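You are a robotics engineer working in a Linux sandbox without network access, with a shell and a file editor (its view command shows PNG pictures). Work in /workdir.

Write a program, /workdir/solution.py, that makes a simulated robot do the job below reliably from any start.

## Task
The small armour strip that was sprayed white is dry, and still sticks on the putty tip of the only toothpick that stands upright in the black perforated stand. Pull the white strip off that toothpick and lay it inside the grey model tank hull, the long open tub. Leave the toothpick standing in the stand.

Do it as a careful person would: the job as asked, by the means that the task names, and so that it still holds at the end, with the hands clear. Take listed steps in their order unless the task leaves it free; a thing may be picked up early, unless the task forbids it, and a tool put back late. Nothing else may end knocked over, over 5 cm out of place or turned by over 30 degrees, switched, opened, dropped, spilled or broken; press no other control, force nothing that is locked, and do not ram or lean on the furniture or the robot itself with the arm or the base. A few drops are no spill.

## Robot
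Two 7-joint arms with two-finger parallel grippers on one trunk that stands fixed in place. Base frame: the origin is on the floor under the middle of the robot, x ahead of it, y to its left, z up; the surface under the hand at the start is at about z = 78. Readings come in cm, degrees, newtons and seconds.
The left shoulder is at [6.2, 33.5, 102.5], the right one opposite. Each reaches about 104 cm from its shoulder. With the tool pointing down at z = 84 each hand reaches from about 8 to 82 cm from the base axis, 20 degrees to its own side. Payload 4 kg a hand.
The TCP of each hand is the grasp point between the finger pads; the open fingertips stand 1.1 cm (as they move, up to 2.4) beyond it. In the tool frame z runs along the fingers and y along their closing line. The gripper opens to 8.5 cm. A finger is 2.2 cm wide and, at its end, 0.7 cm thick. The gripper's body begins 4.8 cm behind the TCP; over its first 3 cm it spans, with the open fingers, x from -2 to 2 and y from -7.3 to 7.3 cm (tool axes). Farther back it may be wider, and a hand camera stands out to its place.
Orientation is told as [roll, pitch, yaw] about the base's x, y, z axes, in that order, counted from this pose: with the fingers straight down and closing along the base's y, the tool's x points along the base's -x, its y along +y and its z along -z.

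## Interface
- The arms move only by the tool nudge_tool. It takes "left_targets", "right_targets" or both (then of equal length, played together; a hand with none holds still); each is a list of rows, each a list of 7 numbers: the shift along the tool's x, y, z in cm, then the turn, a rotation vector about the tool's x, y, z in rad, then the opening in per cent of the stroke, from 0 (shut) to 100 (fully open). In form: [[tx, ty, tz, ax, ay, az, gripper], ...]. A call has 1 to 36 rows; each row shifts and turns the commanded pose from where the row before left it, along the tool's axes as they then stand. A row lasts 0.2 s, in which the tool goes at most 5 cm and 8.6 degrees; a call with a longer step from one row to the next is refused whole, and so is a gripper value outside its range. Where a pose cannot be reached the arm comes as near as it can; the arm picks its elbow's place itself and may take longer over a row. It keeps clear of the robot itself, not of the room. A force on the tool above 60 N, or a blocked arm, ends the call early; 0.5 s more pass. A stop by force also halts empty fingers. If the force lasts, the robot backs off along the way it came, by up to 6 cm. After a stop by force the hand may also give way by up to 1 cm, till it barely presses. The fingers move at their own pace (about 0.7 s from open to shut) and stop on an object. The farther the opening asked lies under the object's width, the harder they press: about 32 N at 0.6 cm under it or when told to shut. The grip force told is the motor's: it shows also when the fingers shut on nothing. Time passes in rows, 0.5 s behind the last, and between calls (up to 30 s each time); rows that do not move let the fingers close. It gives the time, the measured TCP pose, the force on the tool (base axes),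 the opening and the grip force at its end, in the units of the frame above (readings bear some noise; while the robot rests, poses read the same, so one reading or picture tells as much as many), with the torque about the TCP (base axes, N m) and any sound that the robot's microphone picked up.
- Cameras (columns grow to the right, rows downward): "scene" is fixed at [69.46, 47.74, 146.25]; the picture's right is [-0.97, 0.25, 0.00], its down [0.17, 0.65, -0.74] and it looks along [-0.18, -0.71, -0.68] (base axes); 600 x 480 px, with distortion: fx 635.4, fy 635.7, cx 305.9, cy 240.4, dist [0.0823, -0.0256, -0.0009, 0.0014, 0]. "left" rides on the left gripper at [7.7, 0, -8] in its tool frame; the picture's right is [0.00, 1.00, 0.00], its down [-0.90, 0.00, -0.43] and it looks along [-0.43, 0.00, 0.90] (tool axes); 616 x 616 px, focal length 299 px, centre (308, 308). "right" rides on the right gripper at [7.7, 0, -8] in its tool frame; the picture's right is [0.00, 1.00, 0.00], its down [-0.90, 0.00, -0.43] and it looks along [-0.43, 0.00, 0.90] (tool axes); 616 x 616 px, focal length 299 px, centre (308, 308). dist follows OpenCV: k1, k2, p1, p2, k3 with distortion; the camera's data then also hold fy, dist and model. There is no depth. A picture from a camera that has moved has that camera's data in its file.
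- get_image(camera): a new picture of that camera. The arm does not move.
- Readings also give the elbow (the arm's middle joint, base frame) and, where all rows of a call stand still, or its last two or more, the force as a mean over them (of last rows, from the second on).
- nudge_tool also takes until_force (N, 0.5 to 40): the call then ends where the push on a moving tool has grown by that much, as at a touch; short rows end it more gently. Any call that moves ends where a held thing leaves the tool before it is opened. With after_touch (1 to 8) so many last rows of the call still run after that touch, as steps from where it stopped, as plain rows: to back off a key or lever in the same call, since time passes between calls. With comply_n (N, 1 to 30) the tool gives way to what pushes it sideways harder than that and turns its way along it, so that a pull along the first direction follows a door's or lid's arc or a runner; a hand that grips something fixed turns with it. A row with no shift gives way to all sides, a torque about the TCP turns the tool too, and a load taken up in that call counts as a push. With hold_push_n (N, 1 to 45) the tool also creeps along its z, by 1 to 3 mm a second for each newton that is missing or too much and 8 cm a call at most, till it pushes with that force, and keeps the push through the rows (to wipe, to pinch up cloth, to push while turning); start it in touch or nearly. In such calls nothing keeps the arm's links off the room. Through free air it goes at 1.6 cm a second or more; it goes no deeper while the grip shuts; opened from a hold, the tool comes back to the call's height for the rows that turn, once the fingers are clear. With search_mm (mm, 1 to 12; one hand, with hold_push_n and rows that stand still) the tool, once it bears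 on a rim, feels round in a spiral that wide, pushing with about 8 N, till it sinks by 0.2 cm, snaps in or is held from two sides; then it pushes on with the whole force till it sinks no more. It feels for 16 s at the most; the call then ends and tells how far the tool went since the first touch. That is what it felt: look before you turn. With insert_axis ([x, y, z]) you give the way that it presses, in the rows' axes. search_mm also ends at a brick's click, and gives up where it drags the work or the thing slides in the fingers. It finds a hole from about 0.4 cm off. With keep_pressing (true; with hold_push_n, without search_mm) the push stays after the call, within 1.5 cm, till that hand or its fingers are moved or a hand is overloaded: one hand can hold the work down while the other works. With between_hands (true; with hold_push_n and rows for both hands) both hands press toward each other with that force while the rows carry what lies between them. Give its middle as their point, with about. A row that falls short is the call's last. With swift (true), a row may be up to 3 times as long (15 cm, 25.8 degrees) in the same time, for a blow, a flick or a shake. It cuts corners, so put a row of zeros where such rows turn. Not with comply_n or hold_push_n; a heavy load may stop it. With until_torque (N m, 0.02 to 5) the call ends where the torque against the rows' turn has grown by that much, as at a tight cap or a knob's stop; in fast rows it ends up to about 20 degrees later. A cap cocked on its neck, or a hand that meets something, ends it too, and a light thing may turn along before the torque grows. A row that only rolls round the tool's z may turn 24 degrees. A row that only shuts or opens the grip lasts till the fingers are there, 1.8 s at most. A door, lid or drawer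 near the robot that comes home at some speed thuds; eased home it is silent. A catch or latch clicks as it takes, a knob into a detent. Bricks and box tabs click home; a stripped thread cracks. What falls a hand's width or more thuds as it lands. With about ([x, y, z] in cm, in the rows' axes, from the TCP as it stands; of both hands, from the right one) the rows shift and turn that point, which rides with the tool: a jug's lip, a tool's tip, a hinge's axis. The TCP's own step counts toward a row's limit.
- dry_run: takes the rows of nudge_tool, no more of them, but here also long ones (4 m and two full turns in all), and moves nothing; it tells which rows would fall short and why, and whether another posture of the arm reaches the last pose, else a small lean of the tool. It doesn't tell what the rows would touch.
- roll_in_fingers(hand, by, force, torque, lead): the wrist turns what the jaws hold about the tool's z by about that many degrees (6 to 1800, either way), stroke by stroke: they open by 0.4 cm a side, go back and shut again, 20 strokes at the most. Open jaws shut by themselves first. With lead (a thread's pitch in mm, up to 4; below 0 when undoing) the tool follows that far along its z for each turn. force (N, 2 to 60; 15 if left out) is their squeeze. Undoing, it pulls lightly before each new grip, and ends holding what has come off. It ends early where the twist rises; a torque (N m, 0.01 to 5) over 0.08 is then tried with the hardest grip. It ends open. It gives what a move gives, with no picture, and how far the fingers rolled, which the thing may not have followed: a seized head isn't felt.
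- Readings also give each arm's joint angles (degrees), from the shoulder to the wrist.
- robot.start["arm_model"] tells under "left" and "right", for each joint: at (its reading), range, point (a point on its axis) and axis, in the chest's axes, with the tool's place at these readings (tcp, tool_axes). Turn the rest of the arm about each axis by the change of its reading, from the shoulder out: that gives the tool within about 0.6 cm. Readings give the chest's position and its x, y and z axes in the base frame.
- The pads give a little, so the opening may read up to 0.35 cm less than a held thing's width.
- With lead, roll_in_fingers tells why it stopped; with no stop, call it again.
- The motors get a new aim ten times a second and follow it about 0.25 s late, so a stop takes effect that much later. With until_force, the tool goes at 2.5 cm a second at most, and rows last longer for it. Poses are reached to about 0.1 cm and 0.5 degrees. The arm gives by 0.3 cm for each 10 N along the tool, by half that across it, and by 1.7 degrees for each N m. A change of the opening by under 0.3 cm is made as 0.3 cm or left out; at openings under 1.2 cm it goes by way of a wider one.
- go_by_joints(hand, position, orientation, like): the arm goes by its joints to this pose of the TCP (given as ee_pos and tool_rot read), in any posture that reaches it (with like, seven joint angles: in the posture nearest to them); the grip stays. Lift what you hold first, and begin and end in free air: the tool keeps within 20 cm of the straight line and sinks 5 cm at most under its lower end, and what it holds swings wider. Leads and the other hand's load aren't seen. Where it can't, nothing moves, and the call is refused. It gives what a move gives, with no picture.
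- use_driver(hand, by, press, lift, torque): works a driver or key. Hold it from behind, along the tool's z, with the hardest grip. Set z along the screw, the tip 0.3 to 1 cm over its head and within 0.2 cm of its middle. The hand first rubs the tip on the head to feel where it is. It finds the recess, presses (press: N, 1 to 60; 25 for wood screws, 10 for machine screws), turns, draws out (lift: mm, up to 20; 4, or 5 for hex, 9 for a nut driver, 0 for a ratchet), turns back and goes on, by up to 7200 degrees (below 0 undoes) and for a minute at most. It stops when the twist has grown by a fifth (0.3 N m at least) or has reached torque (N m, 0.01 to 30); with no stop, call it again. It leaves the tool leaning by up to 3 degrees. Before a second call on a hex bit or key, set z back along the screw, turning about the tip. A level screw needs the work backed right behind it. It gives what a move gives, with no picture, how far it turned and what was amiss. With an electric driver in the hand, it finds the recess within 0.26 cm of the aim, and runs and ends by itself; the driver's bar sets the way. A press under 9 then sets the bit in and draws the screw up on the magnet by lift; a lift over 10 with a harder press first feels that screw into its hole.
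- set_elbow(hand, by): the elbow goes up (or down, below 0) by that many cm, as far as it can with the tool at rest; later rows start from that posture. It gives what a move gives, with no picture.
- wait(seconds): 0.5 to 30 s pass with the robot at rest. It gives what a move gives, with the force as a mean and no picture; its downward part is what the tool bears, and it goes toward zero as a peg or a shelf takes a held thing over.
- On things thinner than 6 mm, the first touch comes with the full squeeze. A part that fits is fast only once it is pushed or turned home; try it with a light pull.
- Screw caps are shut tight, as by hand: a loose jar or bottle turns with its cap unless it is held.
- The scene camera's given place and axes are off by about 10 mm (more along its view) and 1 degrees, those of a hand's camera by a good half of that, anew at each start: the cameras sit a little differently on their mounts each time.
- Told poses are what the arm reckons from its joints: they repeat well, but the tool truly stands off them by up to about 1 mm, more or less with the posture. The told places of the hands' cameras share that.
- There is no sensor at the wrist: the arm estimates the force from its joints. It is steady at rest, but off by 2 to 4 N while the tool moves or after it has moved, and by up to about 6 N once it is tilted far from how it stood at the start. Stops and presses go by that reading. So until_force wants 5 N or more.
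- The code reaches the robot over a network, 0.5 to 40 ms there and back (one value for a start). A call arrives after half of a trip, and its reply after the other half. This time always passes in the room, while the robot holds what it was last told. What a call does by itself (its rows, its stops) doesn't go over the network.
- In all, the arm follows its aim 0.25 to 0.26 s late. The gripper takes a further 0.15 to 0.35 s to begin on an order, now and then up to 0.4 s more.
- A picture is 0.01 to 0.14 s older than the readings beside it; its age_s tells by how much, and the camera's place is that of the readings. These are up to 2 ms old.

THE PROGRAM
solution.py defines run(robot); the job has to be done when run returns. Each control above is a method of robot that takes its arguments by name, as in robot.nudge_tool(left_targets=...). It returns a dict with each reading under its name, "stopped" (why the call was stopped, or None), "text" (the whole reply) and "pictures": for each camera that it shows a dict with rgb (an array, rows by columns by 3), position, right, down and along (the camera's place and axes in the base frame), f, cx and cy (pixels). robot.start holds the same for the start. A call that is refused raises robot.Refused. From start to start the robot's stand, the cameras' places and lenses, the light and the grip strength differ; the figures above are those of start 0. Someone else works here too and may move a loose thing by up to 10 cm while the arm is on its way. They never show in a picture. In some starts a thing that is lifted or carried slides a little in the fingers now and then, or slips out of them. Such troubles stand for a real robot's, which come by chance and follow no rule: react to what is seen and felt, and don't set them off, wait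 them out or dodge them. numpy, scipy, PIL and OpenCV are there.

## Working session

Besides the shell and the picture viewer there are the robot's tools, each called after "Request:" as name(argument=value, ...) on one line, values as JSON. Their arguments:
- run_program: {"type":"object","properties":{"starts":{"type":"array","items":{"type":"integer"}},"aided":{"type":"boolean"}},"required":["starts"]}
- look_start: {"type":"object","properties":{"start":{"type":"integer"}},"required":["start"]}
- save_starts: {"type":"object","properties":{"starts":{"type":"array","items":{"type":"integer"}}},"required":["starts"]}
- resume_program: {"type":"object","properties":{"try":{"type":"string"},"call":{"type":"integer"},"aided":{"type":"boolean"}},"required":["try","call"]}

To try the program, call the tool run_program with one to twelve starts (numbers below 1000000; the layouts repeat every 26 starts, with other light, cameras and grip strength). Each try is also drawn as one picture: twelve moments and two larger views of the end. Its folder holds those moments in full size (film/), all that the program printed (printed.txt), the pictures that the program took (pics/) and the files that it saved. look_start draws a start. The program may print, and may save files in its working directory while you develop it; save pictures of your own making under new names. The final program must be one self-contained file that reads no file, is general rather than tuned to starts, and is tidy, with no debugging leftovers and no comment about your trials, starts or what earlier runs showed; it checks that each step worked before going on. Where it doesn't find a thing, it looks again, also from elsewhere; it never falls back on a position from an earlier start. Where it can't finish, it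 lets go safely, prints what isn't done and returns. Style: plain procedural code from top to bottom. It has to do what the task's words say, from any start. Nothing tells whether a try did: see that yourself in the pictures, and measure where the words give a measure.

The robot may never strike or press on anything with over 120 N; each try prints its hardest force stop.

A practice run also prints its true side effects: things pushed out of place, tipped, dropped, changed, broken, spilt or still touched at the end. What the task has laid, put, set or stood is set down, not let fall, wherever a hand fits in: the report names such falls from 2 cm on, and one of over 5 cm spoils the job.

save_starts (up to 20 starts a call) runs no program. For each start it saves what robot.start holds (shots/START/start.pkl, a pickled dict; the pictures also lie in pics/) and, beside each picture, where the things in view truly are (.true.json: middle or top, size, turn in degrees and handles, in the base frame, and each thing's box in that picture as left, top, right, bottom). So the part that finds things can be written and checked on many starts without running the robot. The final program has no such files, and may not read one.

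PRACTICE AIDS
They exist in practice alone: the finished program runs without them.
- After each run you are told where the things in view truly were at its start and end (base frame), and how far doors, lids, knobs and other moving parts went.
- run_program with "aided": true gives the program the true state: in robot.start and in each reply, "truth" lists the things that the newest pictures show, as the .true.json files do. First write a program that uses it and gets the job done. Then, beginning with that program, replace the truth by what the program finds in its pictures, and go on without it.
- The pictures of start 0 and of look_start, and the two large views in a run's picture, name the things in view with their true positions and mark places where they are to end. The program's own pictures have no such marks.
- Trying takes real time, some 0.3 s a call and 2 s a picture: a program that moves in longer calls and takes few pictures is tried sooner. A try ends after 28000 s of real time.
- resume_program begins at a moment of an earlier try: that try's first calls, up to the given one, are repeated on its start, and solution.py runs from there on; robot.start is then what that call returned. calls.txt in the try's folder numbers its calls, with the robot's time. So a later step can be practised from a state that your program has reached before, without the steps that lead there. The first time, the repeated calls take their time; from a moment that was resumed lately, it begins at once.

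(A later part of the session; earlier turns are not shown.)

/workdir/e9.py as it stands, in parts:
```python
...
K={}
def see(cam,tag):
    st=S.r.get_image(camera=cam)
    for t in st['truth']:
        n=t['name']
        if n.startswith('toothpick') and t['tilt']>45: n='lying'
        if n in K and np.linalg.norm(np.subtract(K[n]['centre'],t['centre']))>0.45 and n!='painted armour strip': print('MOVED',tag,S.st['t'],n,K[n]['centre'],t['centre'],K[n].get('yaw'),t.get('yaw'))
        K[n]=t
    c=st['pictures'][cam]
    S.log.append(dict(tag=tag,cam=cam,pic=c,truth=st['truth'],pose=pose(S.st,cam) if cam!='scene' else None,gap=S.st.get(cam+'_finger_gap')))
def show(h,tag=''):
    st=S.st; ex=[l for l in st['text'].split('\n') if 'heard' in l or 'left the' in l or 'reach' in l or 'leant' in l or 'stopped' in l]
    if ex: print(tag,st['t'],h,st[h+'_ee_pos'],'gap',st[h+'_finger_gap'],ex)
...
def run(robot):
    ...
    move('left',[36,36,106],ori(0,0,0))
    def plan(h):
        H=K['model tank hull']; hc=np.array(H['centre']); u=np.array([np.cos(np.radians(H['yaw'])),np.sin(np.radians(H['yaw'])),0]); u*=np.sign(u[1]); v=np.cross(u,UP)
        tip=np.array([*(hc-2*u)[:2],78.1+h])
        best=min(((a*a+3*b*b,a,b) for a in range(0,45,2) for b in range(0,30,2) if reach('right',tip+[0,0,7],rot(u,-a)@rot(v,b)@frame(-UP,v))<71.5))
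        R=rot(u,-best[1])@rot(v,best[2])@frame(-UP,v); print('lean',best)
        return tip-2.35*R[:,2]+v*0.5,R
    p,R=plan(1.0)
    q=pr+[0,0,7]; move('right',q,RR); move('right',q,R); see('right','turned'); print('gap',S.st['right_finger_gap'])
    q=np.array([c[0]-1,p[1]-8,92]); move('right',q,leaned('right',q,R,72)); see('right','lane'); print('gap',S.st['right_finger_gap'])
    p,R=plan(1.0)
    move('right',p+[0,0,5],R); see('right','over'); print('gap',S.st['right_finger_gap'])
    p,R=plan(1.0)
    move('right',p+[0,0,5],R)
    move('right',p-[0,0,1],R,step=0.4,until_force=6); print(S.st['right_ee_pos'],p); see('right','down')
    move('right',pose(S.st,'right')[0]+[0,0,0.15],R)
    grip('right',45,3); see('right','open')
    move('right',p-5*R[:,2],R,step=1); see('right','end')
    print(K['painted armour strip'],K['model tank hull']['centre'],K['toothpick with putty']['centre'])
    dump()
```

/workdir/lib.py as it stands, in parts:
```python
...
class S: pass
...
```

Request:
run_program(starts=[0,1,2], aided=true)

```text
start 0: the program ran to its end; ended at 69 s after 57 calls; force stops 0; side effects: none; picture: runs/012_start0/film.png
truly, at the start (base frame, cm): toothpick with putty middle [74.5, -21.9, 81.3], turned -10.0 degrees; airbrush needle stop middle [54.5, -10.5, 93.9], turned to 0.0 degrees (shut 0.0, open 270.0); airbrush trigger middle [60.5, -4.7, 92.0], turned to -0.0 degrees (shut 0.0, open 22.0); airbrush middle [59.1, -5.5, 90.8], turned -134.0 degrees; braided air hose middle [57.3, -33.0, 79.9]; model stowage box middle [56.0, 20.0, 79.0], turned -80.0 degrees; airbrush cup lid middle [63.0, -22.5, 78.5], turned -90.0 degrees; airbrush holder middle [57.7, -8.6, 85.2], turned -90.0 degrees; toothpick with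 putty middle [64.9, 1.1, 78.3], turned 59.0 degrees; long side armour plate middle [55.3, 26.9, 78.2], turned -84.0 degrees; painted armour strip middle [73.4, -21.6, 84.3], turned -10.0 degrees; model tank hull middle [68.0, 12.4, 79.6], turned -90.0 degrees; mixing cup middle [64.0, 23.5, 80.0], turned -90.0 degrees; small bent armour plate middle [67.4, -0.9, 78.5], turned 59.0 degrees; spray-out pot middle [73.0, -33.0, 82.3], turned -90.0 degrees; perforated parts stand middle [72.0, -19.4, 79.2], turned -90.0 degrees
truly, at the end (base frame, cm): toothpick with putty middle [74.7, -21.8, 81.3], turned -14.0 degrees; painted armour strip middle [68.5, 10.1, 78.5], turned -82.0 degrees; model tank hull middle [68.0, 12.4, 79.6], turned -90.0 degrees; toothpick with putty middle [64.9, 1.1, 78.3], turned 59.0 degrees; small bent armour plate middle [67.4, -0.9, 78.5], turned 59.0 degrees; mixing cup middle [64.0, 23.5, 80.0], turned -90.0 degrees; paint jar cap middle [72.0, 24.5, 82.6], turned -98.0 degrees; paint jar middle [72.0, 24.5, 80.5], turned -98.0 degrees; model stowage box middle [56.0, 20.0, 79.0], turned -80.0 degrees; airbrush middle [59.1, -5.5, 90.8], turned -134.0 degrees; airbrush trigger middle [60.5, -4.7, 92.0], turned to -0.0 degrees (shut 0.0, open 22.0); mixing cup middle [63.0, 29.5, 80.0], turned -90.0 degrees; paint jar cap middle [73.2, 30.3, 82.6], turned -86.0 degrees; paint jar middle [73.2, 30.3, 80.5], turned -86.0 degrees; long side armour plate middle [55.3, 26.9, 78.2], turned -84.0 degrees; airbrush holder middle [57.7, -8.6, 85.2], turned -90.0 degrees
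truly, parts that move: airbrush needle stop turns from 0 (shut) to 270 (open) degrees: 0 at the start, 0 to 0 on the way, 0 at the end; airbrush trigger turns from 0 (shut) to 22 (open) degrees: -0 at the start, -0 to -0 on the way, -0 at the end; turntable platter turns from 0 (shut) to 360 (open) degrees: 0 at the start, 0 to 0 on the way, 0 at the end; extractor switch turns from -12 (shut) to 12 (open) degrees: -12 at the start, -12 to -12 on the way, -12 at the end
MOVED over 59.8 paint jar cap [72.0, 24.5, 82.6] [73.2, 30.3, 82.6] -98.0 -86.0
MOVED over 59.8 mixing cup [64.0, 23.5, 80.0] [63.0, 29.5, 80.0] -90.0 -90.0
MOVED over 59.8 paint jar [72.0, 24.5, 80.5] [73.2, 30.3, 80.5] -98.0 -86.0
MOVED over 59.8 lying [64.9, 1.1, 78.3] [89.2, 12.5, 78.6] 59.0 -4.0
gap 2.81
lean (156, 12, 2)
move 64.6 right [68.1, 10.32, 80.91] gap 2.81 ["stopped in row 15 (right hand): the force on the tool changed by as much as was asked; the commanded pose now lies on the row's line, as far along as the tool got"]
[68.1, 10.32, 80.91] [68.01 10.32 81.4 ]
MOVED down 64.6 lying [89.2, 12.5, 78.6] [64.9, 1.1, 78.3] -4.0 59.0
MOVED down 64.6 mixing cup [63.0, 29.5, 80.0] [64.0, 23.5, 80.0] -90.0 -90.0
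MOVED down 64.6 paint jar [73.2, 30.3, 80.5] [72.0, 24.5, 80.5] -86.0 -98.0
MOVED down 64.6 paint jar cap [73.2, 30.3, 82.6] [72.0, 24.5, 82.6] -86.0 -98.0
MOVED down 64.6 mixing cup [64.0, 23.5, 80.0] [63.0, 29.5, 80.0] -90.0 -90.0
MOVED down 64.6 paint jar [72.0, 24.5, 80.5] [73.2, 30.3, 80.5] -98.0 -86.0
MOVED down 64.6 paint jar cap [72.0, 24.5, 82.6] [73.2, 30.3, 82.6] -98.0 -86.0
MOVED down 64.6 lying [64.9, 1.1, 78.3] [89.2, 12.5, 78.6] 59.0 -4.0
MOVED open 66.9 lying [89.2, 12.5, 78.6] [64.9, 1.1, 78.3] -4.0 59.0
MOVED open 66.9 mixing cup [63.0, 29.5, 80.0] [64.0, 23.5, 80.0] -90.0 -90.0
MOVED open 66.9 paint jar [73.2, 30.3, 80.5] [72.0, 24.5, 80.5] -86.0 -98.0
MOVED open 66.9 paint jar cap [73.2, 30.3, 82.6] [72.0, 24.5, 82.6] -86.0 -98.0
MOVED open 66.9 mixing cup [64.0, 23.5, 80.0] [63.0, 29.5, 80.0] -90.0 -90.0
MOVED open 66.9 paint jar [72.0, 24.5, 80.5] [73.2, 30.3, 80.5] -98.0 -86.0
MOVED open 66.9 paint jar cap [72.0, 24.5, 82.6] [73.2, 30.3, 82.6] -98.0 -86.0
MOVED open 66.9 lying [64.9, 1.1, 78.3] [89.2, 12.5, 78.6] 59.0 -4.0
MOVED end 68.6 lying [89.2, 12.5, 78.6] [64.9, 1.1, 78.3] -4.0 59.0
MOVED end 68.6 mixing cup [63.0, 29.5, 80.0] [64.0, 23.5, 80.0] -90.0 -90.0
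MOVED end 68.6 paint jar cap [73.2, 30.3, 82.6] [72.0, 24.5, 82.6] -86.0 -98.0
MOVED end 68.6 paint jar [73.2, 30.3, 80.5] [72.0, 24.5, 80.5] -86.0 -98.0
MOVED end 68.6 mixing cup [64.0, 23.5, 80.0] [63.0, 29.5, 80.0] -90.0 -90.0
MOVED end 68.6 paint jar cap [72.0, 24.5, 82.6] [73.2, 30.3, 82.6] -98.0 -86.0
MOVED end 68.6 paint jar [72.0, 24.5, 80.5] [73.2, 30.3, 80.5] -98.0 -86.0
{'name': 'painted armour strip', 'centre': [68.5, 10.1, 78.5], 'size': [2.8, 0.8, 0.8], 'yaw': -82.0, 'tilt': 40, 'foot_top_z': [77.9, 79.0]} [68.0, 12.4, 79.6] [74.7, -21.8, 81.3]

start 1: the program ran to its end; ended at 68 s after 57 calls; force stops 0; side effects: none; picture: runs/012_start1/film.png
truly, at the start (base frame, cm): toothpick with putty middle [74.5, -16.9, 81.3], turned -10.0 degrees; airbrush trigger middle [60.5, 0.4, 92.0], turned to -0.0 degrees (shut 0.0, open 22.0); airbrush middle [59.1, -0.5, 90.8], turned -134.0 degrees; airbrush needle stop middle [54.5, -5.5, 93.9], turned to 0.0 degrees (shut 0.0, open 270.0); model stowage box middle [56.0, 25.0, 79.0], turned -80.0 degrees; mixing cup middle [64.0, 28.5, 80.0], turned -90.0 degrees; long side armour plate middle [55.3, 31.9, 78.2], turned -84.0 degrees; model tank hull middle [68.0, 17.4, 79.6], turned -90.0 degrees; toothpick with putty middle [64.9, 6.1, 78.3], turned 59.0 degrees; mixing cup middle [63.0, 34.5, 80.0], turned -90.0 degrees; paint jar cap middle [72.0, 29.5, 82.6], turned -98.0 degrees; small bent armour plate middle [67.4, 4.1, 78.5], turned 59.0 degrees; paint jar middle [72.0, 29.5, 80.5], turned -98.0 degrees; airbrush holder middle [57.7, -3.5, 85.2], turned -90.0 degrees; short side armour plate middle [56.3, 39.7, 78.2], turned -98.0 degrees; paint jar cap middle [73.2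, 35.3, 82.6], turned -86.0 degrees
truly, at the end (base frame, cm): toothpick with putty middle [74.4, -16.9, 81.3], turned -10.0 degrees; painted armour strip middle [68.2, 15.4, 78.5], turned -89.0 degrees; model tank hull middle [68.1, 17.5, 79.6], turned -90.0 degrees; toothpick with putty middle [64.9, 6.1, 78.3], turned 59.0 degrees; small bent armour plate middle [67.4, 4.1, 78.5], turned 59.0 degrees; mixing cup middle [64.0, 28.5, 80.0], turned -90.0 degrees; paint jar cap middle [72.0, 29.5, 82.6], turned -98.0 degrees; airbrush middle [59.1, -0.5, 90.8], turned -134.0 degrees; model stowage box middle [56.0, 25.0, 79.0], turned -80.0 degrees; airbrush trigger middle [60.5, 0.4, 92.0], turned to -0.0 degrees (shut 0.0, open 22.0); paint jar middle [72.0, 29.5, 80.5], turned -98.0 degrees; mixing cup middle [63.0, 34.5, 80.0], turned -90.0 degrees; paint jar cap middle [73.2, 35.3, 82.6], turned -86.0 degrees; long side armour plate middle [55.3, 31.9, 78.2], turned -84.0 degrees; airbrush holder middle [57.7, -3.5, 85.2], turned -90.0 degrees; paint jar middle [73.2, 35.3, 80.5], turned -86.0 degrees
truly, parts that move: airbrush trigger turns from 0 (shut) to 22 (open) degrees: -0 at the start, -0 to -0 on the way, -0 at the end; airbrush needle stop turns from 0 (shut) to 270 (open) degrees: 0 at the start, 0 to 0 on the way, 0 at the end; turntable platter turns from 0 (shut) to 360 (open) degrees: 0 at the start, 0 to 0 on the way, 0 at the end; extractor switch turns from -12 (shut) to 12 (open) degrees: -12 at the start, -12 to -12 on the way, -12 at the end
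MOVED over 59.5 mixing cup [64.0, 28.5, 80.0] [63.0, 34.5, 80.0] -90.0 -90.0
MOVED over 59.5 paint jar cap [72.0, 29.5, 82.6] [73.2, 35.3, 82.6] -98.0 -86.0
MOVED over 59.5 paint jar [72.0, 29.5, 80.5] [73.2, 35.3, 80.5] -98.0 -86.0
MOVED over 59.5 lying [64.9, 6.1, 78.3] [88.7, 17.6, 78.6] 59.0 -4.0
gap 2.75
lean (364, 16, 6)
move 64.3 right [67.9, 15.21, 81.08] gap 2.75 ["stopped in row 16 (right hand): the force on the tool changed by as much as was asked; the commanded pose now lies on the row's line, as far along as the tool got"]
[67.9, 15.21, 81.08] [67.86 15.15 81.35]
MOVED down 64.3 lying [88.7, 17.6, 78.6] [64.9, 6.1, 78.3] -4.0 59.0
MOVED down 64.3 mixing cup [63.0, 34.5, 80.0] [64.0, 28.5, 80.0] -90.0 -90.0
MOVED down 64.3 paint jar [73.2, 35.3, 80.5] [72.0, 29.5, 80.5] -86.0 -98.0
MOVED down 64.3 paint jar cap [73.2, 35.3, 82.6] [72.0, 29.5, 82.6] -86.0 -98.0
MOVED down 64.3 mixing cup [64.0, 28.5, 80.0] [63.0, 34.5, 80.0] -90.0 -90.0
MOVED down 64.3 paint jar [72.0, 29.5, 80.5] [73.2, 35.3, 80.5] -98.0 -86.0
MOVED down 64.3 paint jar cap [72.0, 29.5, 82.6] [73.2, 35.3, 82.6] -98.0 -86.0
MOVED down 64.3 lying [64.9, 6.1, 78.3] [88.7, 17.6, 78.6] 59.0 -4.0
MOVED open 66.7 lying [88.7, 17.6, 78.6] [64.9, 6.1, 78.3] -4.0 59.0
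MOVED open 66.7 mixing cup [63.0, 34.5, 80.0] [64.0, 28.5, 80.0] -90.0 -90.0
MOVED open 66.7 paint jar [73.2, 35.3, 80.5] [72.0, 29.5, 80.5] -86.0 -98.0
MOVED open 66.7 paint jar cap [73.2, 35.3, 82.6] [72.0, 29.5, 82.6] -86.0 -98.0
MOVED open 66.7 mixing cup [64.0, 28.5, 80.0] [63.0, 34.5, 80.0] -90.0 -90.0
MOVED open 66.7 paint jar [72.0, 29.5, 80.5] [73.2, 35.3, 80.5] -98.0 -86.0
MOVED open 66.7 paint jar cap [72.0, 29.5, 82.6] [73.2, 35.3, 82.6] -98.0 -86.0
MOVED open 66.7 lying [64.9, 6.1, 78.3] [88.7, 17.6, 78.6] 59.0 -4.0
MOVED end 68.5 lying [88.7, 17.6, 78.6] [64.9, 6.1, 78.3] -4.0 59.0
MOVED end 68.5 mixing cup [63.0, 34.5, 80.0] [64.0, 28.5, 80.0] -90.0 -90.0
MOVED end 68.5 paint jar cap [73.2, 35.3, 82.6] [72.0, 29.5, 82.6] -86.0 -98.0
MOVED end 68.5 paint jar [73.2, 35.3, 80.5] [72.0, 29.5, 80.5] -86.0 -98.0
MOVED end 68.5 mixing cup [64.0, 28.5, 80.0] [63.0, 34.5, 80.0] -90.0 -90.0
MOVED end 68.5 paint jar cap [72.0, 29.5, 82.6] [73.2, 35.3, 82.6] -98.0 -86.0
MOVED end 68.5 paint jar [72.0, 29.5, 80.5] [73.2, 35.3, 80.5] -98.0 -86.0
{'name': 'painted armour strip', 'centre': [68.2, 15.4, 78.5], 'size': [2.8, 0.8, 0.8], 'yaw': -89.0, 'tilt': 40, 'foot_top_z': [77.9, 79.0]} [68.1, 17.5, 79.6] [74.4, -16.9, 81.3]

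start 2: the program ran to its end; ended at 69 s after 57 calls; force stops 0; side effects: none; picture: runs/012_start2/film.png
truly, at the start (base frame, cm): toothpick with putty middle [69.5, -16.9, 81.3], turned -10.0 degrees; airbrush trigger middle [55.5, 0.4, 92.0], turned to -0.0 degrees (shut 0.0, open 22.0); airbrush middle [54.1, -0.5, 90.8], turned -134.0 degrees; airbrush needle stop middle [49.5, -5.5, 93.9], turned to 0.0 degrees (shut 0.0, open 270.0); braided air hose middle [52.3, -28.0, 79.9]; model stowage box middle [51.0, 25.0, 79.0], turned -80.0 degrees; airbrush cup lid middle [58.0, -17.5, 78.5], turned -90.0 degrees; toothpick with putty middle [59.9, 6.1, 78.3], turned 59.0 degrees; airbrush holder middle [52.7, -3.6, 85.2], turned -90.0 degrees; spray-out pot middle [68.0, -28.0, 82.3], turned -90.0 degrees; model tank hull middle [63.0, 17.4, 79.6], turned -90.0 degrees; small bent armour plate middle [62.4, 4.1, 78.5], turned 59.0 degrees; painted armour strip middle [68.4, -16.6, 84.3], turned -10.0 degrees; mixing cup middle [59.0, 28.5, 80.0], turned -90.0 degrees; long side armour plate middle [50.3, 31.9, 78.2], turned -84.0 degrees; pressure knob middle [59.5, -58.0, 91.6], turned to 150.0 degrees (shut 0.0, open 300.0)
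truly, at the end (base frame, cm): toothpick with putty middle [69.5, -16.9, 81.3], turned -10.0 degrees; painted armour strip middle [63.0, 15.2, 78.5], turned -82.0 degrees; model tank hull middle [63.0, 17.4, 79.6], turned -90.0 degrees; toothpick with putty middle [59.9, 6.1, 78.3], turned 59.0 degrees; small bent armour plate middle [62.4, 4.1, 78.5], turned 59.0 degrees; mixing cup middle [59.0, 28.5, 80.0], turned -90.0 degrees; paint jar cap middle [67.0, 29.5, 82.6], turned -98.0 degrees; paint jar middle [67.0, 29.5, 80.5], turned -98.0 degrees; model stowage box middle [51.0, 25.0, 79.0], turned -80.0 degrees; airbrush middle [54.1, -0.5, 90.8], turned -134.0 degrees; airbrush trigger middle [55.5, 0.4, 92.0], turned to -0.0 degrees (shut 0.0, open 22.0); mixing cup middle [58.0, 34.5, 80.0], turned -90.0 degrees; paint jar cap middle [68.2, 35.3, 82.6], turned -86.0 degrees; paint jar middle [68.2, 35.3, 80.5], turned -86.0 degrees; long side armour plate middle [50.3, 31.9, 78.2], turned -84.0 degrees; airbrush holder middle [52.7, -3.6, 85.2], turned -90.0 degrees
truly, parts that move: airbrush trigger turns from 0 (shut) to 22 (open) degrees: -0 at the start, -0 to -0 on the way, -0 at the end; airbrush needle stop turns from 0 (shut) to 270 (open) degrees: 0 at the start, 0 to 0 on the way, 0 at the end; pressure knob turns from 0 (shut) to 300 (open) degrees: 150 at the start, 150 to 150 on the way, 150 at the end; turntable platter turns from 0 (shut) to 360 (open) degrees: 0 at the start, 0 to 0 on the way, 0 at the end; shaker cup slides from 0 (shut) to 4 (open) mm: -0 at the start, -0 to -0 on the way, -0 at the end; extractor switch turns from -12 (shut) to 12 (open) degrees: -12 at the start, -12 to -12 on the way, -12 at the end
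MOVED over 60.8 mixing cup [59.0, 28.5, 80.0] [58.0, 34.5, 80.0] -90.0 -90.0
MOVED over 60.8 paint jar cap [67.0, 29.5, 82.6] [68.2, 35.3, 82.6] -98.0 -86.0
MOVED over 60.8 paint jar [67.0, 29.5, 80.5] [68.2, 35.3, 80.5] -98.0 -86.0
MOVED over 60.8 lying [59.9, 6.1, 78.3] [83.7, 17.6, 78.6] 59.0 -4.0
gap 2.76
lean (148, 10, 4)
move 65.1 right [63.2, 15.21, 81.01] gap 2.76 ["stopped in row 15 (right hand): the force on the tool changed by as much as was asked; the commanded pose now lies on the row's line, as far along as the tool got"]
[63.2, 15.21, 81.01] [63.09 15.24 81.41]
MOVED down 65.1 lying [83.7, 17.6, 78.6] [59.9, 6.1, 78.3] -4.0 59.0
MOVED down 65.1 mixing cup [58.0, 34.5, 80.0] [59.0, 28.5, 80.0] -90.0 -90.0
MOVED down 65.1 paint jar [68.2, 35.3, 80.5] [67.0, 29.5, 80.5] -86.0 -98.0
MOVED down 65.1 paint jar cap [68.2, 35.3, 82.6] [67.0, 29.5, 82.6] -86.0 -98.0
MOVED down 65.1 mixing cup [59.0, 28.5, 80.0] [58.0, 34.5, 80.0] -90.0 -90.0
MOVED down 65.1 paint jar [67.0, 29.5, 80.5] [68.2, 35.3, 80.5] -98.0 -86.0
MOVED down 65.1 lying [59.9, 6.1, 78.3] [83.7, 17.6, 78.6] 59.0 -4.0
MOVED down 65.1 paint jar cap [67.0, 29.5, 82.6] [68.2, 35.3, 82.6] -98.0 -86.0
MOVED open 67.5 lying [83.7, 17.6, 78.6] [59.9, 6.1, 78.3] -4.0 59.0
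MOVED open 67.5 mixing cup [58.0, 34.5, 80.0] [59.0, 28.5, 80.0] -90.0 -90.0
MOVED open 67.5 paint jar [68.2, 35.3, 80.5] [67.0, 29.5, 80.5] -86.0 -98.0
MOVED open 67.5 paint jar cap [68.2, 35.3, 82.6] [67.0, 29.5, 82.6] -86.0 -98.0
MOVED open 67.5 mixing cup [59.0, 28.5, 80.0] [58.0, 34.5, 80.0] -90.0 -90.0
MOVED open 67.5 paint jar [67.0, 29.5, 80.5] [68.2, 35.3, 80.5] -98.0 -86.0
MOVED open 67.5 paint jar cap [67.0, 29.5, 82.6] [68.2, 35.3, 82.6] -98.0 -86.0
MOVED open 67.5 lying [59.9, 6.1, 78.3] [83.7, 17.6, 78.6] 59.0 -4.0
MOVED end 69.2 lying [83.7, 17.6, 78.6] [59.9, 6.1, 78.3] -4.0 59.0
MOVED end 69.2 mixing cup [58.0, 34.5, 80.0] [59.0, 28.5, 80.0] -90.0 -90.0
MOVED end 69.2 paint jar cap [68.2, 35.3, 82.6] [67.0, 29.5, 82.6] -86.0 -98.0
MOVED end 69.2 paint jar [68.2, 35.3, 80.5] [67.0, 29.5, 80.5] -86.0 -98.0
MOVED end 69.2 mixing cup [59.0, 28.5, 80.0] [58.0, 34.5, 80.0] -90.0 -90.0
MOVED end 69.2 paint jar cap [67.0, 29.5, 82.6] [68.2, 35.3, 82.6] -98.0 -86.0
MOVED end 69.2 paint jar [67.0, 29.5, 80.5] [68.2, 35.3, 80.5] -98.0 -86.0
{'name': 'painted armour strip', 'centre': [63.0, 15.2, 78.5], 'size': [2.8, 0.8, 0.8], 'yaw': -82.0, 'tilt': 40, 'foot_top_z': [77.9, 79.0]} [63.0, 17.4, 79.6] [69.5, -16.9, 81.3]
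```

```bash
cd /workdir; python3 - <<'E'
s=open('e9.py').read()
s=s.replace("and n!='painted armour strip':","and n not in ('painted armour strip','lying','mixing cup','paint jar','paint jar cap'):")
s=s.replace("; print('lean',best)","").replace("print('gap',S.st['right_finger_gap'])","print(S.st['right_finger_gap'],end=' ')").replace("or 'stopped' in l","or ('stopped' in l and 'as much' not in l)")
s=s.replace("print(K['painted armour strip'],K['model tank hull']['centre'],K['toothpick with putty']['centre'])","")
open('e9.py','w').write(s)
E
cat lib.py e9.py > solution.py; grep -h 'pop\|pinch' runs/012_start*/printed.txt
```

```text
grip 32.6 left [74.33, -20.35, 82.49] gap 0.18 ['heard: pop']
pinch 0.18
pinch 0.2
move 34.8 right [72.94, -17.54, 86.48] gap 2.75 ['heard: pop']
pinch 0.21
move 36.0 right [67.77, -17.62, 86.49] gap 2.76 ['heard: pop']
```

Request:
run_program(starts=[3,4,5,6,7,8,9,10], aided=true)

```text
start 3: the program ran to its end; ended at 70 s after 57 calls; force stops 0; side effects: none; picture: runs/013_start3/film.png
truly, at the start (base frame, cm): toothpick with putty middle [74.5, -21.9, 81.3], turned -10.0 degrees; airbrush needle stop middle [54.5, -10.5, 93.9], turned to 0.0 degrees (shut 0.0, open 270.0); airbrush trigger middle [60.5, -4.6, 92.0], turned to -0.0 degrees (shut 0.0, open 22.0); airbrush middle [59.1, -5.5, 90.8], turned -134.0 degrees; model stowage box middle [56.0, 20.0, 79.0], turned -80.0 degrees; airbrush holder middle [57.7, -8.5, 85.2], turned -90.0 degrees; braided air hose middle [57.3, -33.0, 79.9]; toothpick with putty middle [64.9, 1.1, 78.3], turned 59.0 degrees; long side armour plate middle [55.3, 26.9, 78.2], turned -84.0 degrees; model tank hull middle [68.0, 12.4, 79.6], turned -90.0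 degrees; mixing cup middle [64.0, 23.5, 80.0], turned -90.0 degrees; small bent armour plate middle [67.4, -0.9, 78.5], turned 59.0 degrees; airbrush cup lid middle [63.0, -22.5, 78.5], turned -90.0 degrees; mixing cup middle [63.0, 29.5, 80.0], turned -90.0 degrees; paint jar cap middle [72.0, 24.5, 82.6], turned -98.0 degrees; painted armour strip middle [73.5, -21.6, 84.3], turned -10.0 degrees
truly, at the end (base frame, cm): toothpick with putty middle [74.5, -21.9, 81.3], turned -10.0 degrees; painted armour strip middle [68.1, 10.4, 78.5], turned -90.0 degrees; model tank hull middle [68.0, 12.4, 79.6], turned -90.0 degrees; toothpick with putty middle [64.9, 1.1, 78.3], turned 59.0 degrees; small bent armour plate middle [67.4, -0.9, 78.5], turned 59.0 degrees; mixing cup middle [64.0, 23.5, 80.0], turned -90.0 degrees; paint jar cap middle [72.0, 24.5, 82.6], turned -98.0 degrees; model stowage box middle [56.0, 20.0, 79.0], turned -80.0 degrees; paint jar middle [72.0, 24.5, 80.5], turned -98.0 degrees; airbrush middle [59.1, -5.5, 90.8], turned -134.0 degrees; airbrush trigger middle [60.5, -4.6, 92.0], turned to -0.0 degrees (shut 0.0, open 22.0); mixing cup middle [63.0, 29.5, 80.0], turned -90.0 degrees; paint jar cap middle [73.2, 30.3, 82.6], turned -86.0 degrees; long side armour plate middle [55.3, 26.9, 78.2], turned -84.0 degrees; paint jar middle [73.2, 30.3, 80.5], turned -86.0 degrees; airbrush holder middle [57.7, -8.5, 85.2], turned -90.0 degrees
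truly, parts that move: airbrush needle stop turns from 0 (shut) to 270 (open) degrees: 0 at the start, 0 to 0 on the way, 0 at the end; airbrush trigger turns from 0 (shut) to 22 (open) degrees: -0 at the start, -0 to -0 on the way, -0 at the end; turntable platter turns from 0 (shut) to 360 (open) degrees: 0 at the start, 0 to 0 on the way, 0 at the end; extractor switch turns from -12 (shut) to 12 (open) degrees: -12 at the start, -12 to -12 on the way, -12 at the end
pinch 0.2
move 35.6 right [72.9, -22.57, 86.45] gap 2.77 ['heard: pop']
2.77 2.77 2.77 [68.13, 10.3, 80.97] [68.01 10.32 81.4 ]

start 4: the program ran to its end; ended at 68 s after 57 calls; force stops 0; side effects: none; picture: runs/013_start4/film.png
truly, at the start (base frame, cm): toothpick with putty middle [74.5, -16.9, 81.3], turned -10.0 degrees; airbrush needle stop middle [54.5, -5.5, 93.9], turned to 0.0 degrees (shut 0.0, open 270.0); airbrush trigger middle [60.5, 0.4, 92.0], turned to -0.0 degrees (shut 0.0, open 22.0); airbrush middle [59.1, -0.5, 90.8], turned -134.0 degrees; model stowage box middle [56.0, 25.0, 79.0], turned -80.0 degrees; airbrush holder middle [57.7, -3.5, 85.2], turned -90.0 degrees; long side armour plate middle [55.3, 31.9, 78.2], turned -84.0 degrees; toothpick with putty middle [64.9, 6.1, 78.3], turned 59.0 degrees; mixing cup middle [64.0, 28.5, 80.0], turned -90.0 degrees; model tank hull middle [68.0, 17.4, 79.6], turned -90.0 degrees; braided air hose middle [57.3, -28.0, 79.9]; small bent armour plate middle [67.4, 4.1, 78.5], turned 59.0 degrees; mixing cup middle [63.0, 34.5, 80.0], turned -90.0 degrees; paint jar cap middle [72.0, 29.5, 82.6], turned -98.0 degrees; short side armour plate middle [56.3, 39.7, 78.2], turned -98.0 degrees;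 airbrush cup lid middle [63.0, -17.5, 78.5], turned -90.0 degrees
truly, at the end (base frame, cm): toothpick with putty middle [74.5, -16.9, 81.3], turned -11.0 degrees; painted armour strip middle [68.0, 15.1, 78.5], turned -79.0 degrees; model tank hull middle [68.1, 17.4, 79.6], turned -90.0 degrees; toothpick with putty middle [64.9, 6.1, 78.3], turned 59.0 degrees; small bent armour plate middle [67.4, 4.1, 78.5], turned 59.0 degrees; mixing cup middle [64.0, 28.5, 80.0], turned -90.0 degrees; paint jar cap middle [72.0, 29.5, 82.6], turned -98.0 degrees; airbrush middle [59.1, -0.5, 90.8], turned -134.0 degrees; model stowage box middle [56.0, 25.0, 79.0], turned -80.0 degrees; airbrush trigger middle [60.5, 0.4, 92.0], turned to -0.0 degrees (shut 0.0, open 22.0); paint jar middle [72.0, 29.5, 80.5], turned -98.0 degrees; mixing cup middle [63.0, 34.5, 80.0], turned -90.0 degrees; paint jar cap middle [73.2, 35.3, 82.6], turned -86.0 degrees; long side armour plate middle [55.3, 31.9, 78.2], turned -84.0 degrees; airbrush holder middle [57.7, -3.5, 85.2], turned -90.0 degrees; paint jar middle [73.2, 35.3, 80.5], turned -86.0 degrees
truly, parts that move: airbrush needle stop turns from 0 (shut) to 270 (open) degrees: 0 at the start, 0 to 0 on the way, 0 at the end; airbrush trigger turns from 0 (shut) to 22 (open) degrees: -0 at the start, -0 to -0 on the way, -0 at the end; turntable platter turns from 0 (shut) to 360 (open) degrees: 0 at the start, 0 to 0 on the way, 0 at the end; extractor switch turns from -12 (shut) to 12 (open) degrees: -12 at the start, -12 to -12 on the way, -12 at the end
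pinch 0.19
move 35.3 right [72.98, -17.61, 86.52] gap 2.75 ['heard: pop']
2.75 2.75 2.75 [67.81, 15.26, 81.04] [67.86 15.15 81.35]

start 5: the program ran to its end; ended at 73 s after 57 calls; force stops 0; side effects: none; picture: runs/013_start5/film.png
truly, at the start (base frame, cm): toothpick with putty middle [69.5, -16.9, 81.3], turned -10.0 degrees; airbrush needle stop middle [49.5, -5.5, 93.9], turned to 0.0 degrees (shut 0.0, open 270.0); airbrush trigger middle [55.5, 0.4, 92.0], turned to -0.0 degrees (shut 0.0, open 22.0); airbrush middle [54.1, -0.5, 90.8], turned -134.0 degrees; braided air hose middle [52.3, -28.0, 79.9]; model stowage box middle [51.0, 25.0, 79.0], turned -80.0 degrees; long side armour plate middle [50.3, 31.9, 78.2], turned -84.0 degrees; mixing cup middle [59.0, 28.5, 80.0], turned -90.0 degrees; airbrush cup lid middle [58.0, -17.5, 78.5], turned -90.0 degrees; model tank hull middle [63.0, 17.4, 79.6], turned -90.0 degrees; mixing cup middle [58.0, 34.5, 80.0], turned -90.0 degrees; airbrush holder middle [52.7, -3.6, 85.2], turned -90.0 degrees; paint jar cap middle [67.0, 29.5, 82.6], turned -98.0 degrees; toothpick with putty middle [59.9, 6.1, 78.3], turned 59.0 degrees; painted armour strip middle [68.4, -16.6, 84.3], turned -10.0 degrees; short side armour plate middle [51.3, 39.7, 78.2], turned -98.0 degrees
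truly, at the end (base frame, cm): toothpick with putty middle [69.4, -16.9, 81.3], turned -10.0 degrees; painted armour strip middle [63.2, 15.4, 78.5], turned -90.0 degrees; model tank hull middle [63.0, 17.4, 79.6], turned -90.0 degrees; toothpick with putty middle [59.9, 6.1, 78.3], turned 59.0 degrees; small bent armour plate middle [62.4, 4.1, 78.5], turned 59.0 degrees; mixing cup middle [59.0, 28.5, 80.0], turned -90.0 degrees; paint jar cap middle [67.0, 29.5, 82.6], turned -98.0 degrees; paint jar middle [67.0, 29.5, 80.5], turned -98.0 degrees; model stowage box middle [51.0, 25.0, 79.0], turned -80.0 degrees; airbrush middle [54.1, -0.5, 90.8], turned -134.0 degrees; airbrush trigger middle [55.5, 0.4, 92.0], turned to -0.0 degrees (shut 0.0, open 22.0); mixing cup middle [58.0, 34.5, 80.0], turned -90.0 degrees; paint jar cap middle [68.2, 35.3, 82.6], turned -86.0 degrees; paint jar middle [68.2, 35.3, 80.5], turned -86.0 degrees; long side armour plate middle [50.3, 31.9, 78.2], turned -84.0 degrees; airbrush holder middle [52.7, -3.6, 85.2], turned -90.0 degrees
truly, parts that move: airbrush needle stop turns from 0 (shut) to 270 (open) degrees: 0 at the start, 0 to 0 on the way, 0 at the end; airbrush trigger turns from 0 (shut) to 22 (open) degrees: -0 at the start, -0 to -0 on the way, -0 at the end; turntable platter turns from 0 (shut) to 360 (open) degrees: 0 at the start, 0 to 0 on the way, 0 at the end; extractor switch turns from -12 (shut) to 12 (open) degrees: -12 at the start, -12 to -12 on the way, -12 at the end; shaker cup slides from 0 (shut) to 4 (open) mm: -0 at the start, -0 to -0 on the way, -0 at the end
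pinch 0.2
move 39.2 right [67.81, -17.62, 86.53] gap 2.76 ['heard: pop']
2.76 2.76 2.76 [63.11, 15.22, 81.0] [63.09 15.24 81.41]

start 6: the program ran to its end; ended at 67 s after 57 calls; force stops 0; side effects: none; picture: runs/013_start6/film.png
truly, at the start (base frame, cm): toothpick with putty middle [74.5, -21.9, 81.3], turned -10.0 degrees; model stowage box middle [56.0, 20.0, 79.0], turned -80.0 degrees; airbrush trigger middle [60.5, -4.7, 92.0], turned to -0.0 degrees (shut 0.0, open 22.0); long side armour plate middle [55.3, 26.9, 78.2], turned -84.0 degrees; airbrush middle [59.1, -5.5, 90.8], turned -134.0 degrees; mixing cup middle [64.0, 23.5, 80.0], turned -90.0 degrees; airbrush needle stop middle [54.5, -10.5, 93.9], turned to 0.0 degrees (shut 0.0, open 270.0); mixing cup middle [63.0, 29.5, 80.0], turned -90.0 degrees; paint jar cap middle [72.0, 24.5, 82.6], turned -98.0 degrees; model tank hull middle [68.0, 12.4, 79.6], turned -90.0 degrees; short side armour plate middle [56.3, 34.7, 78.2], turned -98.0 degrees; paint jar middle [72.0, 24.5, 80.5], turned -98.0 degrees; mixing cup middle [64.5, 35.5, 80.0], turned -90.0 degrees; braided air hose middle [57.3, -33.0, 79.9]; paint jar cap middle [73.2, 30.3, 82.6], turned -86.0 degrees; toothpick with putty middle [64.9, 1.1, 78.3], turned 59.0 degrees
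truly, at the end (base frame, cm): toothpick with putty middle [74.4, -21.9, 81.3], turned -11.0 degrees; painted armour strip middle [67.8, 10.2, 78.5], turned -75.0 degrees; model tank hull middle [68.0, 12.4, 79.6], turned -90.0 degrees; toothpick with putty middle [64.9, 1.1, 78.3], turned 59.0 degrees; small bent armour plate middle [67.4, -0.9, 78.5], turned 59.0 degrees; mixing cup middle [64.0, 23.5, 80.0], turned -90.0 degrees; paint jar cap middle [72.0, 24.5, 82.6], turned -98.0 degrees; paint jar middle [72.0, 24.5, 80.5], turned -98.0 degrees; model stowage box middle [56.0, 20.0, 79.0], turned -80.0 degrees; airbrush middle [59.1, -5.5, 90.8], turned -134.0 degrees; airbrush trigger middle [60.5, -4.7, 92.0], turned to -0.0 degrees (shut 0.0, open 22.0); mixing cup middle [63.0, 29.5, 80.0], turned -90.0 degrees; paint jar cap middle [73.2, 30.3, 82.6], turned -86.0 degrees; long side armour plate middle [55.3, 26.9, 78.2], turned -84.0 degrees; paint jar middle [73.2, 30.3, 80.5], turned -86.0 degrees; airbrush holder middle [57.7, -8.6, 85.2], turned -90.0 degrees
truly, parts that move: airbrush trigger turns from 0 (shut) to 22 (open) degrees: -0 at the start, -0 to -0 on the way, -0 at the end; airbrush needle stop turns from 0 (shut) to 270 (open) degrees: 0 at the start, 0 to 0 on the way, 0 at the end; turntable platter turns from 0 (shut) to 360 (open) degrees: 0 at the start, 0 to 0 on the way, 0 at the end; extractor switch turns from -12 (shut) to 12 (open) degrees: -12 at the start, -12 to -12 on the way, -12 at the end; shaker cup slides from 0 (shut) to 4 (open) mm: -0 at the start, -0 to -0 on the way, -0 at the end
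pinch 0.2
move 34.5 right [72.78, -22.54, 86.47] gap 2.76 ['heard: pop']
2.76 2.76 2.71 [67.99, 10.38, 81.01] [68.01 10.32 81.4 ]

start 7: the program ran to its end; ended at 68 s after 57 calls; force stops 0; side effects: none; picture: runs/013_start7/film.png
truly, at the start (base frame, cm): toothpick with putty middle [74.5, -16.9, 81.3], turned -10.0 degrees; airbrush needle stop middle [54.5, -5.5, 93.9], turned to 0.0 degrees (shut 0.0, open 270.0); airbrush trigger middle [60.5, 0.3, 92.0], turned to -0.0 degrees (shut 0.0, open 22.0); airbrush middle [59.1, -0.5, 90.8], turned -134.0 degrees; model stowage box middle [56.0, 25.0, 79.0], turned -80.0 degrees; airbrush holder middle [57.7, -3.6, 85.2], turned -90.0 degrees; braided air hose middle [57.3, -28.0, 79.9]; toothpick with putty middle [64.9, 6.1, 78.3], turned 59.0 degrees; long side armour plate middle [55.3, 31.9, 78.2], turned -84.0 degrees; small bent armour plate middle [67.4, 4.1, 78.5], turned 59.0 degrees; model tank hull middle [68.0, 17.4, 79.6], turned -90.0 degrees; mixing cup middle [64.0, 28.5, 80.0], turned -90.0 degrees; airbrush cup lid middle [63.0, -17.5, 78.5], turned -90.0 degrees; mixing cup middle [63.0, 34.5, 80.0], turned -90.0 degrees; paint jar cap middle [72.0, 29.5, 82.6], turned -98.0 degrees; painted armour strip middle [73.4, -16.6, 84.3], turned -10.0 degrees
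truly, at the end (base frame, cm): toothpick with putty middle [74.4, -16.9, 81.3], turned -10.0 degrees; painted armour strip middle [68.3, 15.4, 78.5], turned -88.0 degrees; model tank hull middle [68.1, 17.4, 79.6], turned -90.0 degrees; toothpick with putty middle [64.9, 6.1, 78.3], turned 59.0 degrees; small bent armour plate middle [67.4, 4.1, 78.5], turned 59.0 degrees; mixing cup middle [64.0, 28.5, 80.0], turned -90.0 degrees; paint jar cap middle [72.0, 29.5, 82.6], turned -98.0 degrees; model stowage box middle [56.0, 25.0, 79.0], turned -80.0 degrees; airbrush middle [59.1, -0.5, 90.8], turned -134.0 degrees; airbrush trigger middle [60.5, 0.3, 92.0], turned to -0.0 degrees (shut 0.0, open 22.0); paint jar middle [72.0, 29.5, 80.5], turned -98.0 degrees; mixing cup middle [63.0, 34.5, 80.0], turned -90.0 degrees; paint jar cap middle [73.2, 35.3, 82.6], turned -86.0 degrees; long side armour plate middle [55.3, 31.9, 78.2], turned -84.0 degrees; airbrush holder middle [57.7, -3.6, 85.2], turned -90.0 degrees; paint jar middle [73.2, 35.3, 80.5], turned -86.0 degrees
truly, parts that move: airbrush needle stop turns from 0 (shut) to 270 (open) degrees: 0 at the start, 0 to 0 on the way, 0 at the end; airbrush trigger turns from 0 (shut) to 22 (open) degrees: -0 at the start, -0 to -0 on the way, -0 at the end; turntable platter turns from 0 (shut) to 360 (open) degrees: 0 at the start, 0 to 0 on the way, 0 at the end; extractor switch turns from -12 (shut) to 12 (open) degrees: -12 at the start, -12 to -12 on the way, -12 at the end
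pinch 0.2
move 35.0 right [72.79, -17.58, 86.54] gap 2.75 ['heard: pop']
2.75 2.75 2.75 [67.87, 15.19, 81.1] [67.86 15.15 81.35]

start 8: the program ran to its end; ended at 69 s after 57 calls; force stops 0; side effects: none; picture: runs/013_start8/film.png
truly, at the start (base frame, cm): toothpick with putty middle [69.5, -16.9, 81.3], turned -10.0 degrees; airbrush trigger middle [55.5, 0.4, 92.0], turned to -0.0 degrees (shut 0.0, open 22.0); airbrush middle [54.1, -0.5, 90.8], turned -134.0 degrees; airbrush needle stop middle [49.5, -5.5, 93.9], turned to 0.0 degrees (shut 0.0, open 270.0); model stowage box middle [51.0, 25.0, 79.0], turned -80.0 degrees; model tank hull middle [63.0, 17.4, 79.6], turned -90.0 degrees; braided air hose middle [52.3, -28.0, 79.9]; toothpick with putty middle [59.9, 6.1, 78.3], turned 59.0 degrees; mixing cup middle [59.0, 28.5, 80.0], turned -90.0 degrees; small bent armour plate middle [62.4, 4.1, 78.5], turned 59.0 degrees; paint jar cap middle [67.0, 29.5, 82.6], turned -98.0 degrees; airbrush holder middle [52.7, -3.6, 85.2], turned -90.0 degrees; airbrush cup lid middle [58.0, -17.5, 78.5], turned -90.0 degrees; long side armour plate middle [50.3, 31.9, 78.2], turned -84.0 degrees; painted armour strip middle [68.4, -16.6, 84.3], turned -10.0 degrees; paint jar middle [67.0, 29.5, 80.5], turned -98.0 degrees
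truly, at the end (base frame, cm): toothpick with putty middle [69.4, -16.8, 81.3], turned -12.0 degrees; painted armour strip middle [63.2, 15.3, 78.5], turned -91.0 degrees; model tank hull middle [63.0, 17.4, 79.6], turned -90.0 degrees; toothpick with putty middle [59.9, 6.1, 78.3], turned 59.0 degrees; small bent armour plate middle [62.4, 4.1, 78.5], turned 59.0 degrees; mixing cup middle [59.0, 28.5, 80.0], turned -90.0 degrees; paint jar cap middle [67.0, 29.5, 82.6], turned -98.0 degrees; paint jar middle [67.0, 29.5, 80.5], turned -98.0 degrees; model stowage box middle [51.0, 25.0, 79.0], turned -80.0 degrees; airbrush middle [54.1, -0.5, 90.8], turned -134.0 degrees; airbrush trigger middle [55.5, 0.4, 92.0], turned to -0.0 degrees (shut 0.0, open 22.0); mixing cup middle [58.0, 34.5, 80.0], turned -90.0 degrees; paint jar cap middle [68.2, 35.3, 82.6], turned -86.0 degrees; paint jar middle [68.2, 35.3, 80.5], turned -86.0 degrees; long side armour plate middle [50.3, 31.9, 78.2], turned -84.0 degrees; airbrush holder middle [52.7, -3.6, 85.2], turned -90.0 degrees
truly, parts that move: airbrush trigger turns from 0 (shut) to 22 (open) degrees: -0 at the start, -0 to -0 on the way, -0 at the end; airbrush needle stop turns from 0 (shut) to 270 (open) degrees: 0 at the start, 0 to 0 on the way, 0 at the end; turntable platter turns from 0 (shut) to 360 (open) degrees: 0 at the start, 0 to 0 on the way, 0 at the end; extractor switch turns from -12 (shut) to 12 (open) degrees: -12 at the start, -12 to -12 on the way, -12 at the end; shaker cup slides from 0 (shut) to 4 (open) mm: -0 at the start, -0 to -0 on the way, -0 at the end
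pinch 0.19
move 35.3 right [67.76, -17.64, 86.42] gap 2.76 ['heard: pop']
2.76 2.76 2.76 [63.25, 15.23, 81.04] [63.09 15.24 81.41]

start 9: the program ran to its end; ended at 68 s after 57 calls; force stops 0; side effects: none; picture: runs/013_start9/film.png
truly, at the start (base frame, cm): toothpick with putty middle [74.5, -21.9, 81.3], turned -10.0 degrees; airbrush needle stop middle [54.5, -10.5, 93.9], turned to 0.0 degrees (shut 0.0, open 270.0); airbrush trigger middle [60.5, -4.7, 92.0], turned to -0.0 degrees (shut 0.0, open 22.0); airbrush middle [59.1, -5.5, 90.8], turned -134.0 degrees; model stowage box middle [56.0, 20.0, 79.0], turned -80.0 degrees; braided air hose middle [57.3, -33.0, 79.9]; long side armour plate middle [55.3, 26.9, 78.2], turned -84.0 degrees; mixing cup middle [64.0, 23.5, 80.0], turned -90.0 degrees; mixing cup middle [63.0, 29.5, 80.0], turned -90.0 degrees; model tank hull middle [68.0, 12.4, 79.6], turned -90.0 degrees; short side armour plate middle [56.3, 34.7, 78.2], turned -98.0 degrees; airbrush cup lid middle [63.0, -22.5, 78.5], turned -90.0 degrees; toothpick with putty middle [64.9, 1.1, 78.3], turned 59.0 degrees; paint jar cap middle [72.0, 24.5, 82.6], turned -98.0 degrees; airbrush holder middle [57.7, -8.6, 85.2], turned -90.0 degrees; small bent armour plate middle [67.4, -0.9, 78.5], turned 59.0 degrees
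truly, at the end (base frame, cm): toothpick with putty middle [74.2, -21.9, 81.3], turned -12.0 degrees; model tank hull middle [68.0, 12.5, 79.6], turned -90.0 degrees; toothpick with putty middle [64.9, 1.1, 78.3], turned 59.0 degrees; small bent armour plate middle [67.4, -0.9, 78.5], turned 59.0 degrees; mixing cup middle [64.0, 23.5, 80.0], turned -90.0 degrees; paint jar cap middle [72.0, 24.5, 82.6], turned -98.0 degrees; model stowage box middle [56.0, 20.0, 79.0], turned -80.0 degrees; paint jar middle [72.0, 24.5, 80.5], turned -98.0 degrees; airbrush middle [59.1, -5.5, 90.8], turned -134.0 degrees; airbrush trigger middle [60.5, -4.7, 91.9], turned to -0.0 degrees (shut 0.0, open 22.0); mixing cup middle [63.0, 29.5, 80.0], turned -90.0 degrees; paint jar cap middle [73.2, 30.3, 82.6], turned -86.0 degrees; long side armour plate middle [55.3, 26.9, 78.2], turned -84.0 degrees; paint jar middle [73.2, 30.3, 80.5], turned -86.0 degrees; airbrush holder middle [57.7, -8.6, 85.2], turned -90.0 degrees; toothpick middle [89.2, 12.5, 78.6], turned -4.0 degrees
truly, parts that move: airbrush needle stop turns from 0 (shut) to 270 (open) degrees: 0 at the start, 0 to 0 on the way, 0 at the end; airbrush trigger turns from 0 (shut) to 22 (open) degrees: -0 at the start, -0 to -0 on the way, -0 at the end; turntable platter turns from 0 (shut) to 360 (open) degrees: 0 at the start, 0 to 0 on the way, 0 at the end; extractor switch turns from -12 (shut) to 12 (open) degrees: -12 at the start, -12 to -12 on the way, -12 at the end; shaker cup slides from 0 (shut) to 4 (open) mm: -0 at the start, -0 to -0 on the way, -0 at the end
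pinch 0.19
move 34.8 right [72.82, -22.64, 86.44] gap 2.75 ['heard: pop']
2.75 move 57.1 right [72.73, -10.12, 92.42] gap 2.48 ['heard: thud', 'stopped in row 5 (right hand): the held thing left the tool; the commanded pose is now the measured one']
2.48 2.48 [68.04, 10.33, 81.03] [68.01 10.32 81.4 ]

start 10: the program ran to its end; ended at 70 s after 57 calls; force stops 0; side effects: none; picture: runs/013_start10/film.png
truly, at the start (base frame, cm): toothpick with putty middle [74.5, -16.9, 81.3], turned -10.0 degrees; airbrush needle stop middle [54.5, -5.5, 93.9], turned to 0.0 degrees (shut 0.0, open 270.0); airbrush trigger middle [60.5, 0.3, 92.0], turned to -0.0 degrees (shut 0.0, open 22.0); airbrush middle [59.1, -0.5, 90.8], turned -134.0 degrees; braided air hose middle [57.3, -28.0, 79.9]; airbrush cup lid middle [63.0, -17.5, 78.5], turned -90.0 degrees; model stowage box middle [56.0, 25.0, 79.0], turned -80.0 degrees; spray-out pot middle [73.0, -28.0, 82.3], turned -90.0 degrees; painted armour strip middle [73.4, -16.6, 84.3], turned -10.0 degrees; pressure knob middle [64.5, -58.0, 91.6], turned to 150.0 degrees (shut 0.0, open 300.0); long side armour plate middle [55.3, 31.9, 78.2], turned -84.0 degrees; airbrush holder middle [57.7, -3.6, 85.2], turned -90.0 degrees; toothpick with putty middle [64.9, 6.1, 78.3], turned 59.0 degrees; mixing cup middle [64.0, 28.5, 80.0], turned -90.0 degrees; model tank hull middle [68.0, 17.4, 79.6], turned -90.0 degrees; plastic test spoon middle [73.3, -39.9, 78.4], turned 2.0 degrees
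truly, at the end (base frame, cm): toothpick with putty middle [74.5, -16.9, 81.3], turned -12.0 degrees; painted armour strip middle [68.2, 15.4, 78.5], turned -89.0 degrees; model tank hull middle [68.1, 17.4, 79.6], turned -90.0 degrees; toothpick with putty middle [64.9, 6.1, 78.3], turned 59.0 degrees; small bent armour plate middle [67.4, 4.1, 78.5], turned 59.0 degrees; mixing cup middle [64.0, 28.5, 80.0], turned -90.0 degrees; paint jar cap middle [72.0, 29.5, 82.6], turned -98.0 degrees; model stowage box middle [56.0, 25.0, 79.0], turned -80.0 degrees; airbrush middle [59.1, -0.5, 90.8], turned -134.0 degrees; airbrush trigger middle [60.5, 0.3, 92.0], turned to -0.0 degrees (shut 0.0, open 22.0); paint jar middle [72.0, 29.5, 80.5], turned -98.0 degrees; mixing cup middle [63.0, 34.5, 80.0], turned -90.0 degrees; long side armour plate middle [55.3, 31.9, 78.2], turned -84.0 degrees; paint jar cap middle [73.2, 35.3, 82.6], turned -86.0 degrees; airbrush holder middle [57.7, -3.6, 85.2], turned -90.0 degrees; paint jar middle [73.2, 35.3, 80.5], turned -86.0 degrees
truly, parts that move: airbrush needle stop turns from 0 (shut) to 270 (open) degrees: 0 at the start, 0 to 0 on the way, 0 at the end; airbrush trigger turns from 0 (shut) to 22 (open) degrees: -0 at the start, -0 to -0 on the way, -0 at the end; pressure knob turns from 0 (shut) to 300 (open) degrees: 150 at the start, 150 to 150 on the way, 150 at the end; turntable platter turns from 0 (shut) to 360 (open) degrees: 0 at the start, 0 to 0 on the way, 0 at the end; extractor switch turns from -12 (shut) to 12 (open) degrees: -12 at the start, -12 to -12 on the way, -12 at the end; shaker cup slides from 0 (shut) to 4 (open) mm: -0 at the start, -0 to -0 on the way, -0 at the end
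pinch 0.22
move 35.8 right [72.79, -17.61, 86.4] gap 2.77 ['heard: pop']
2.77 2.77 2.77 [67.9, 15.22, 81.1] [67.86 15.15 81.35]
```

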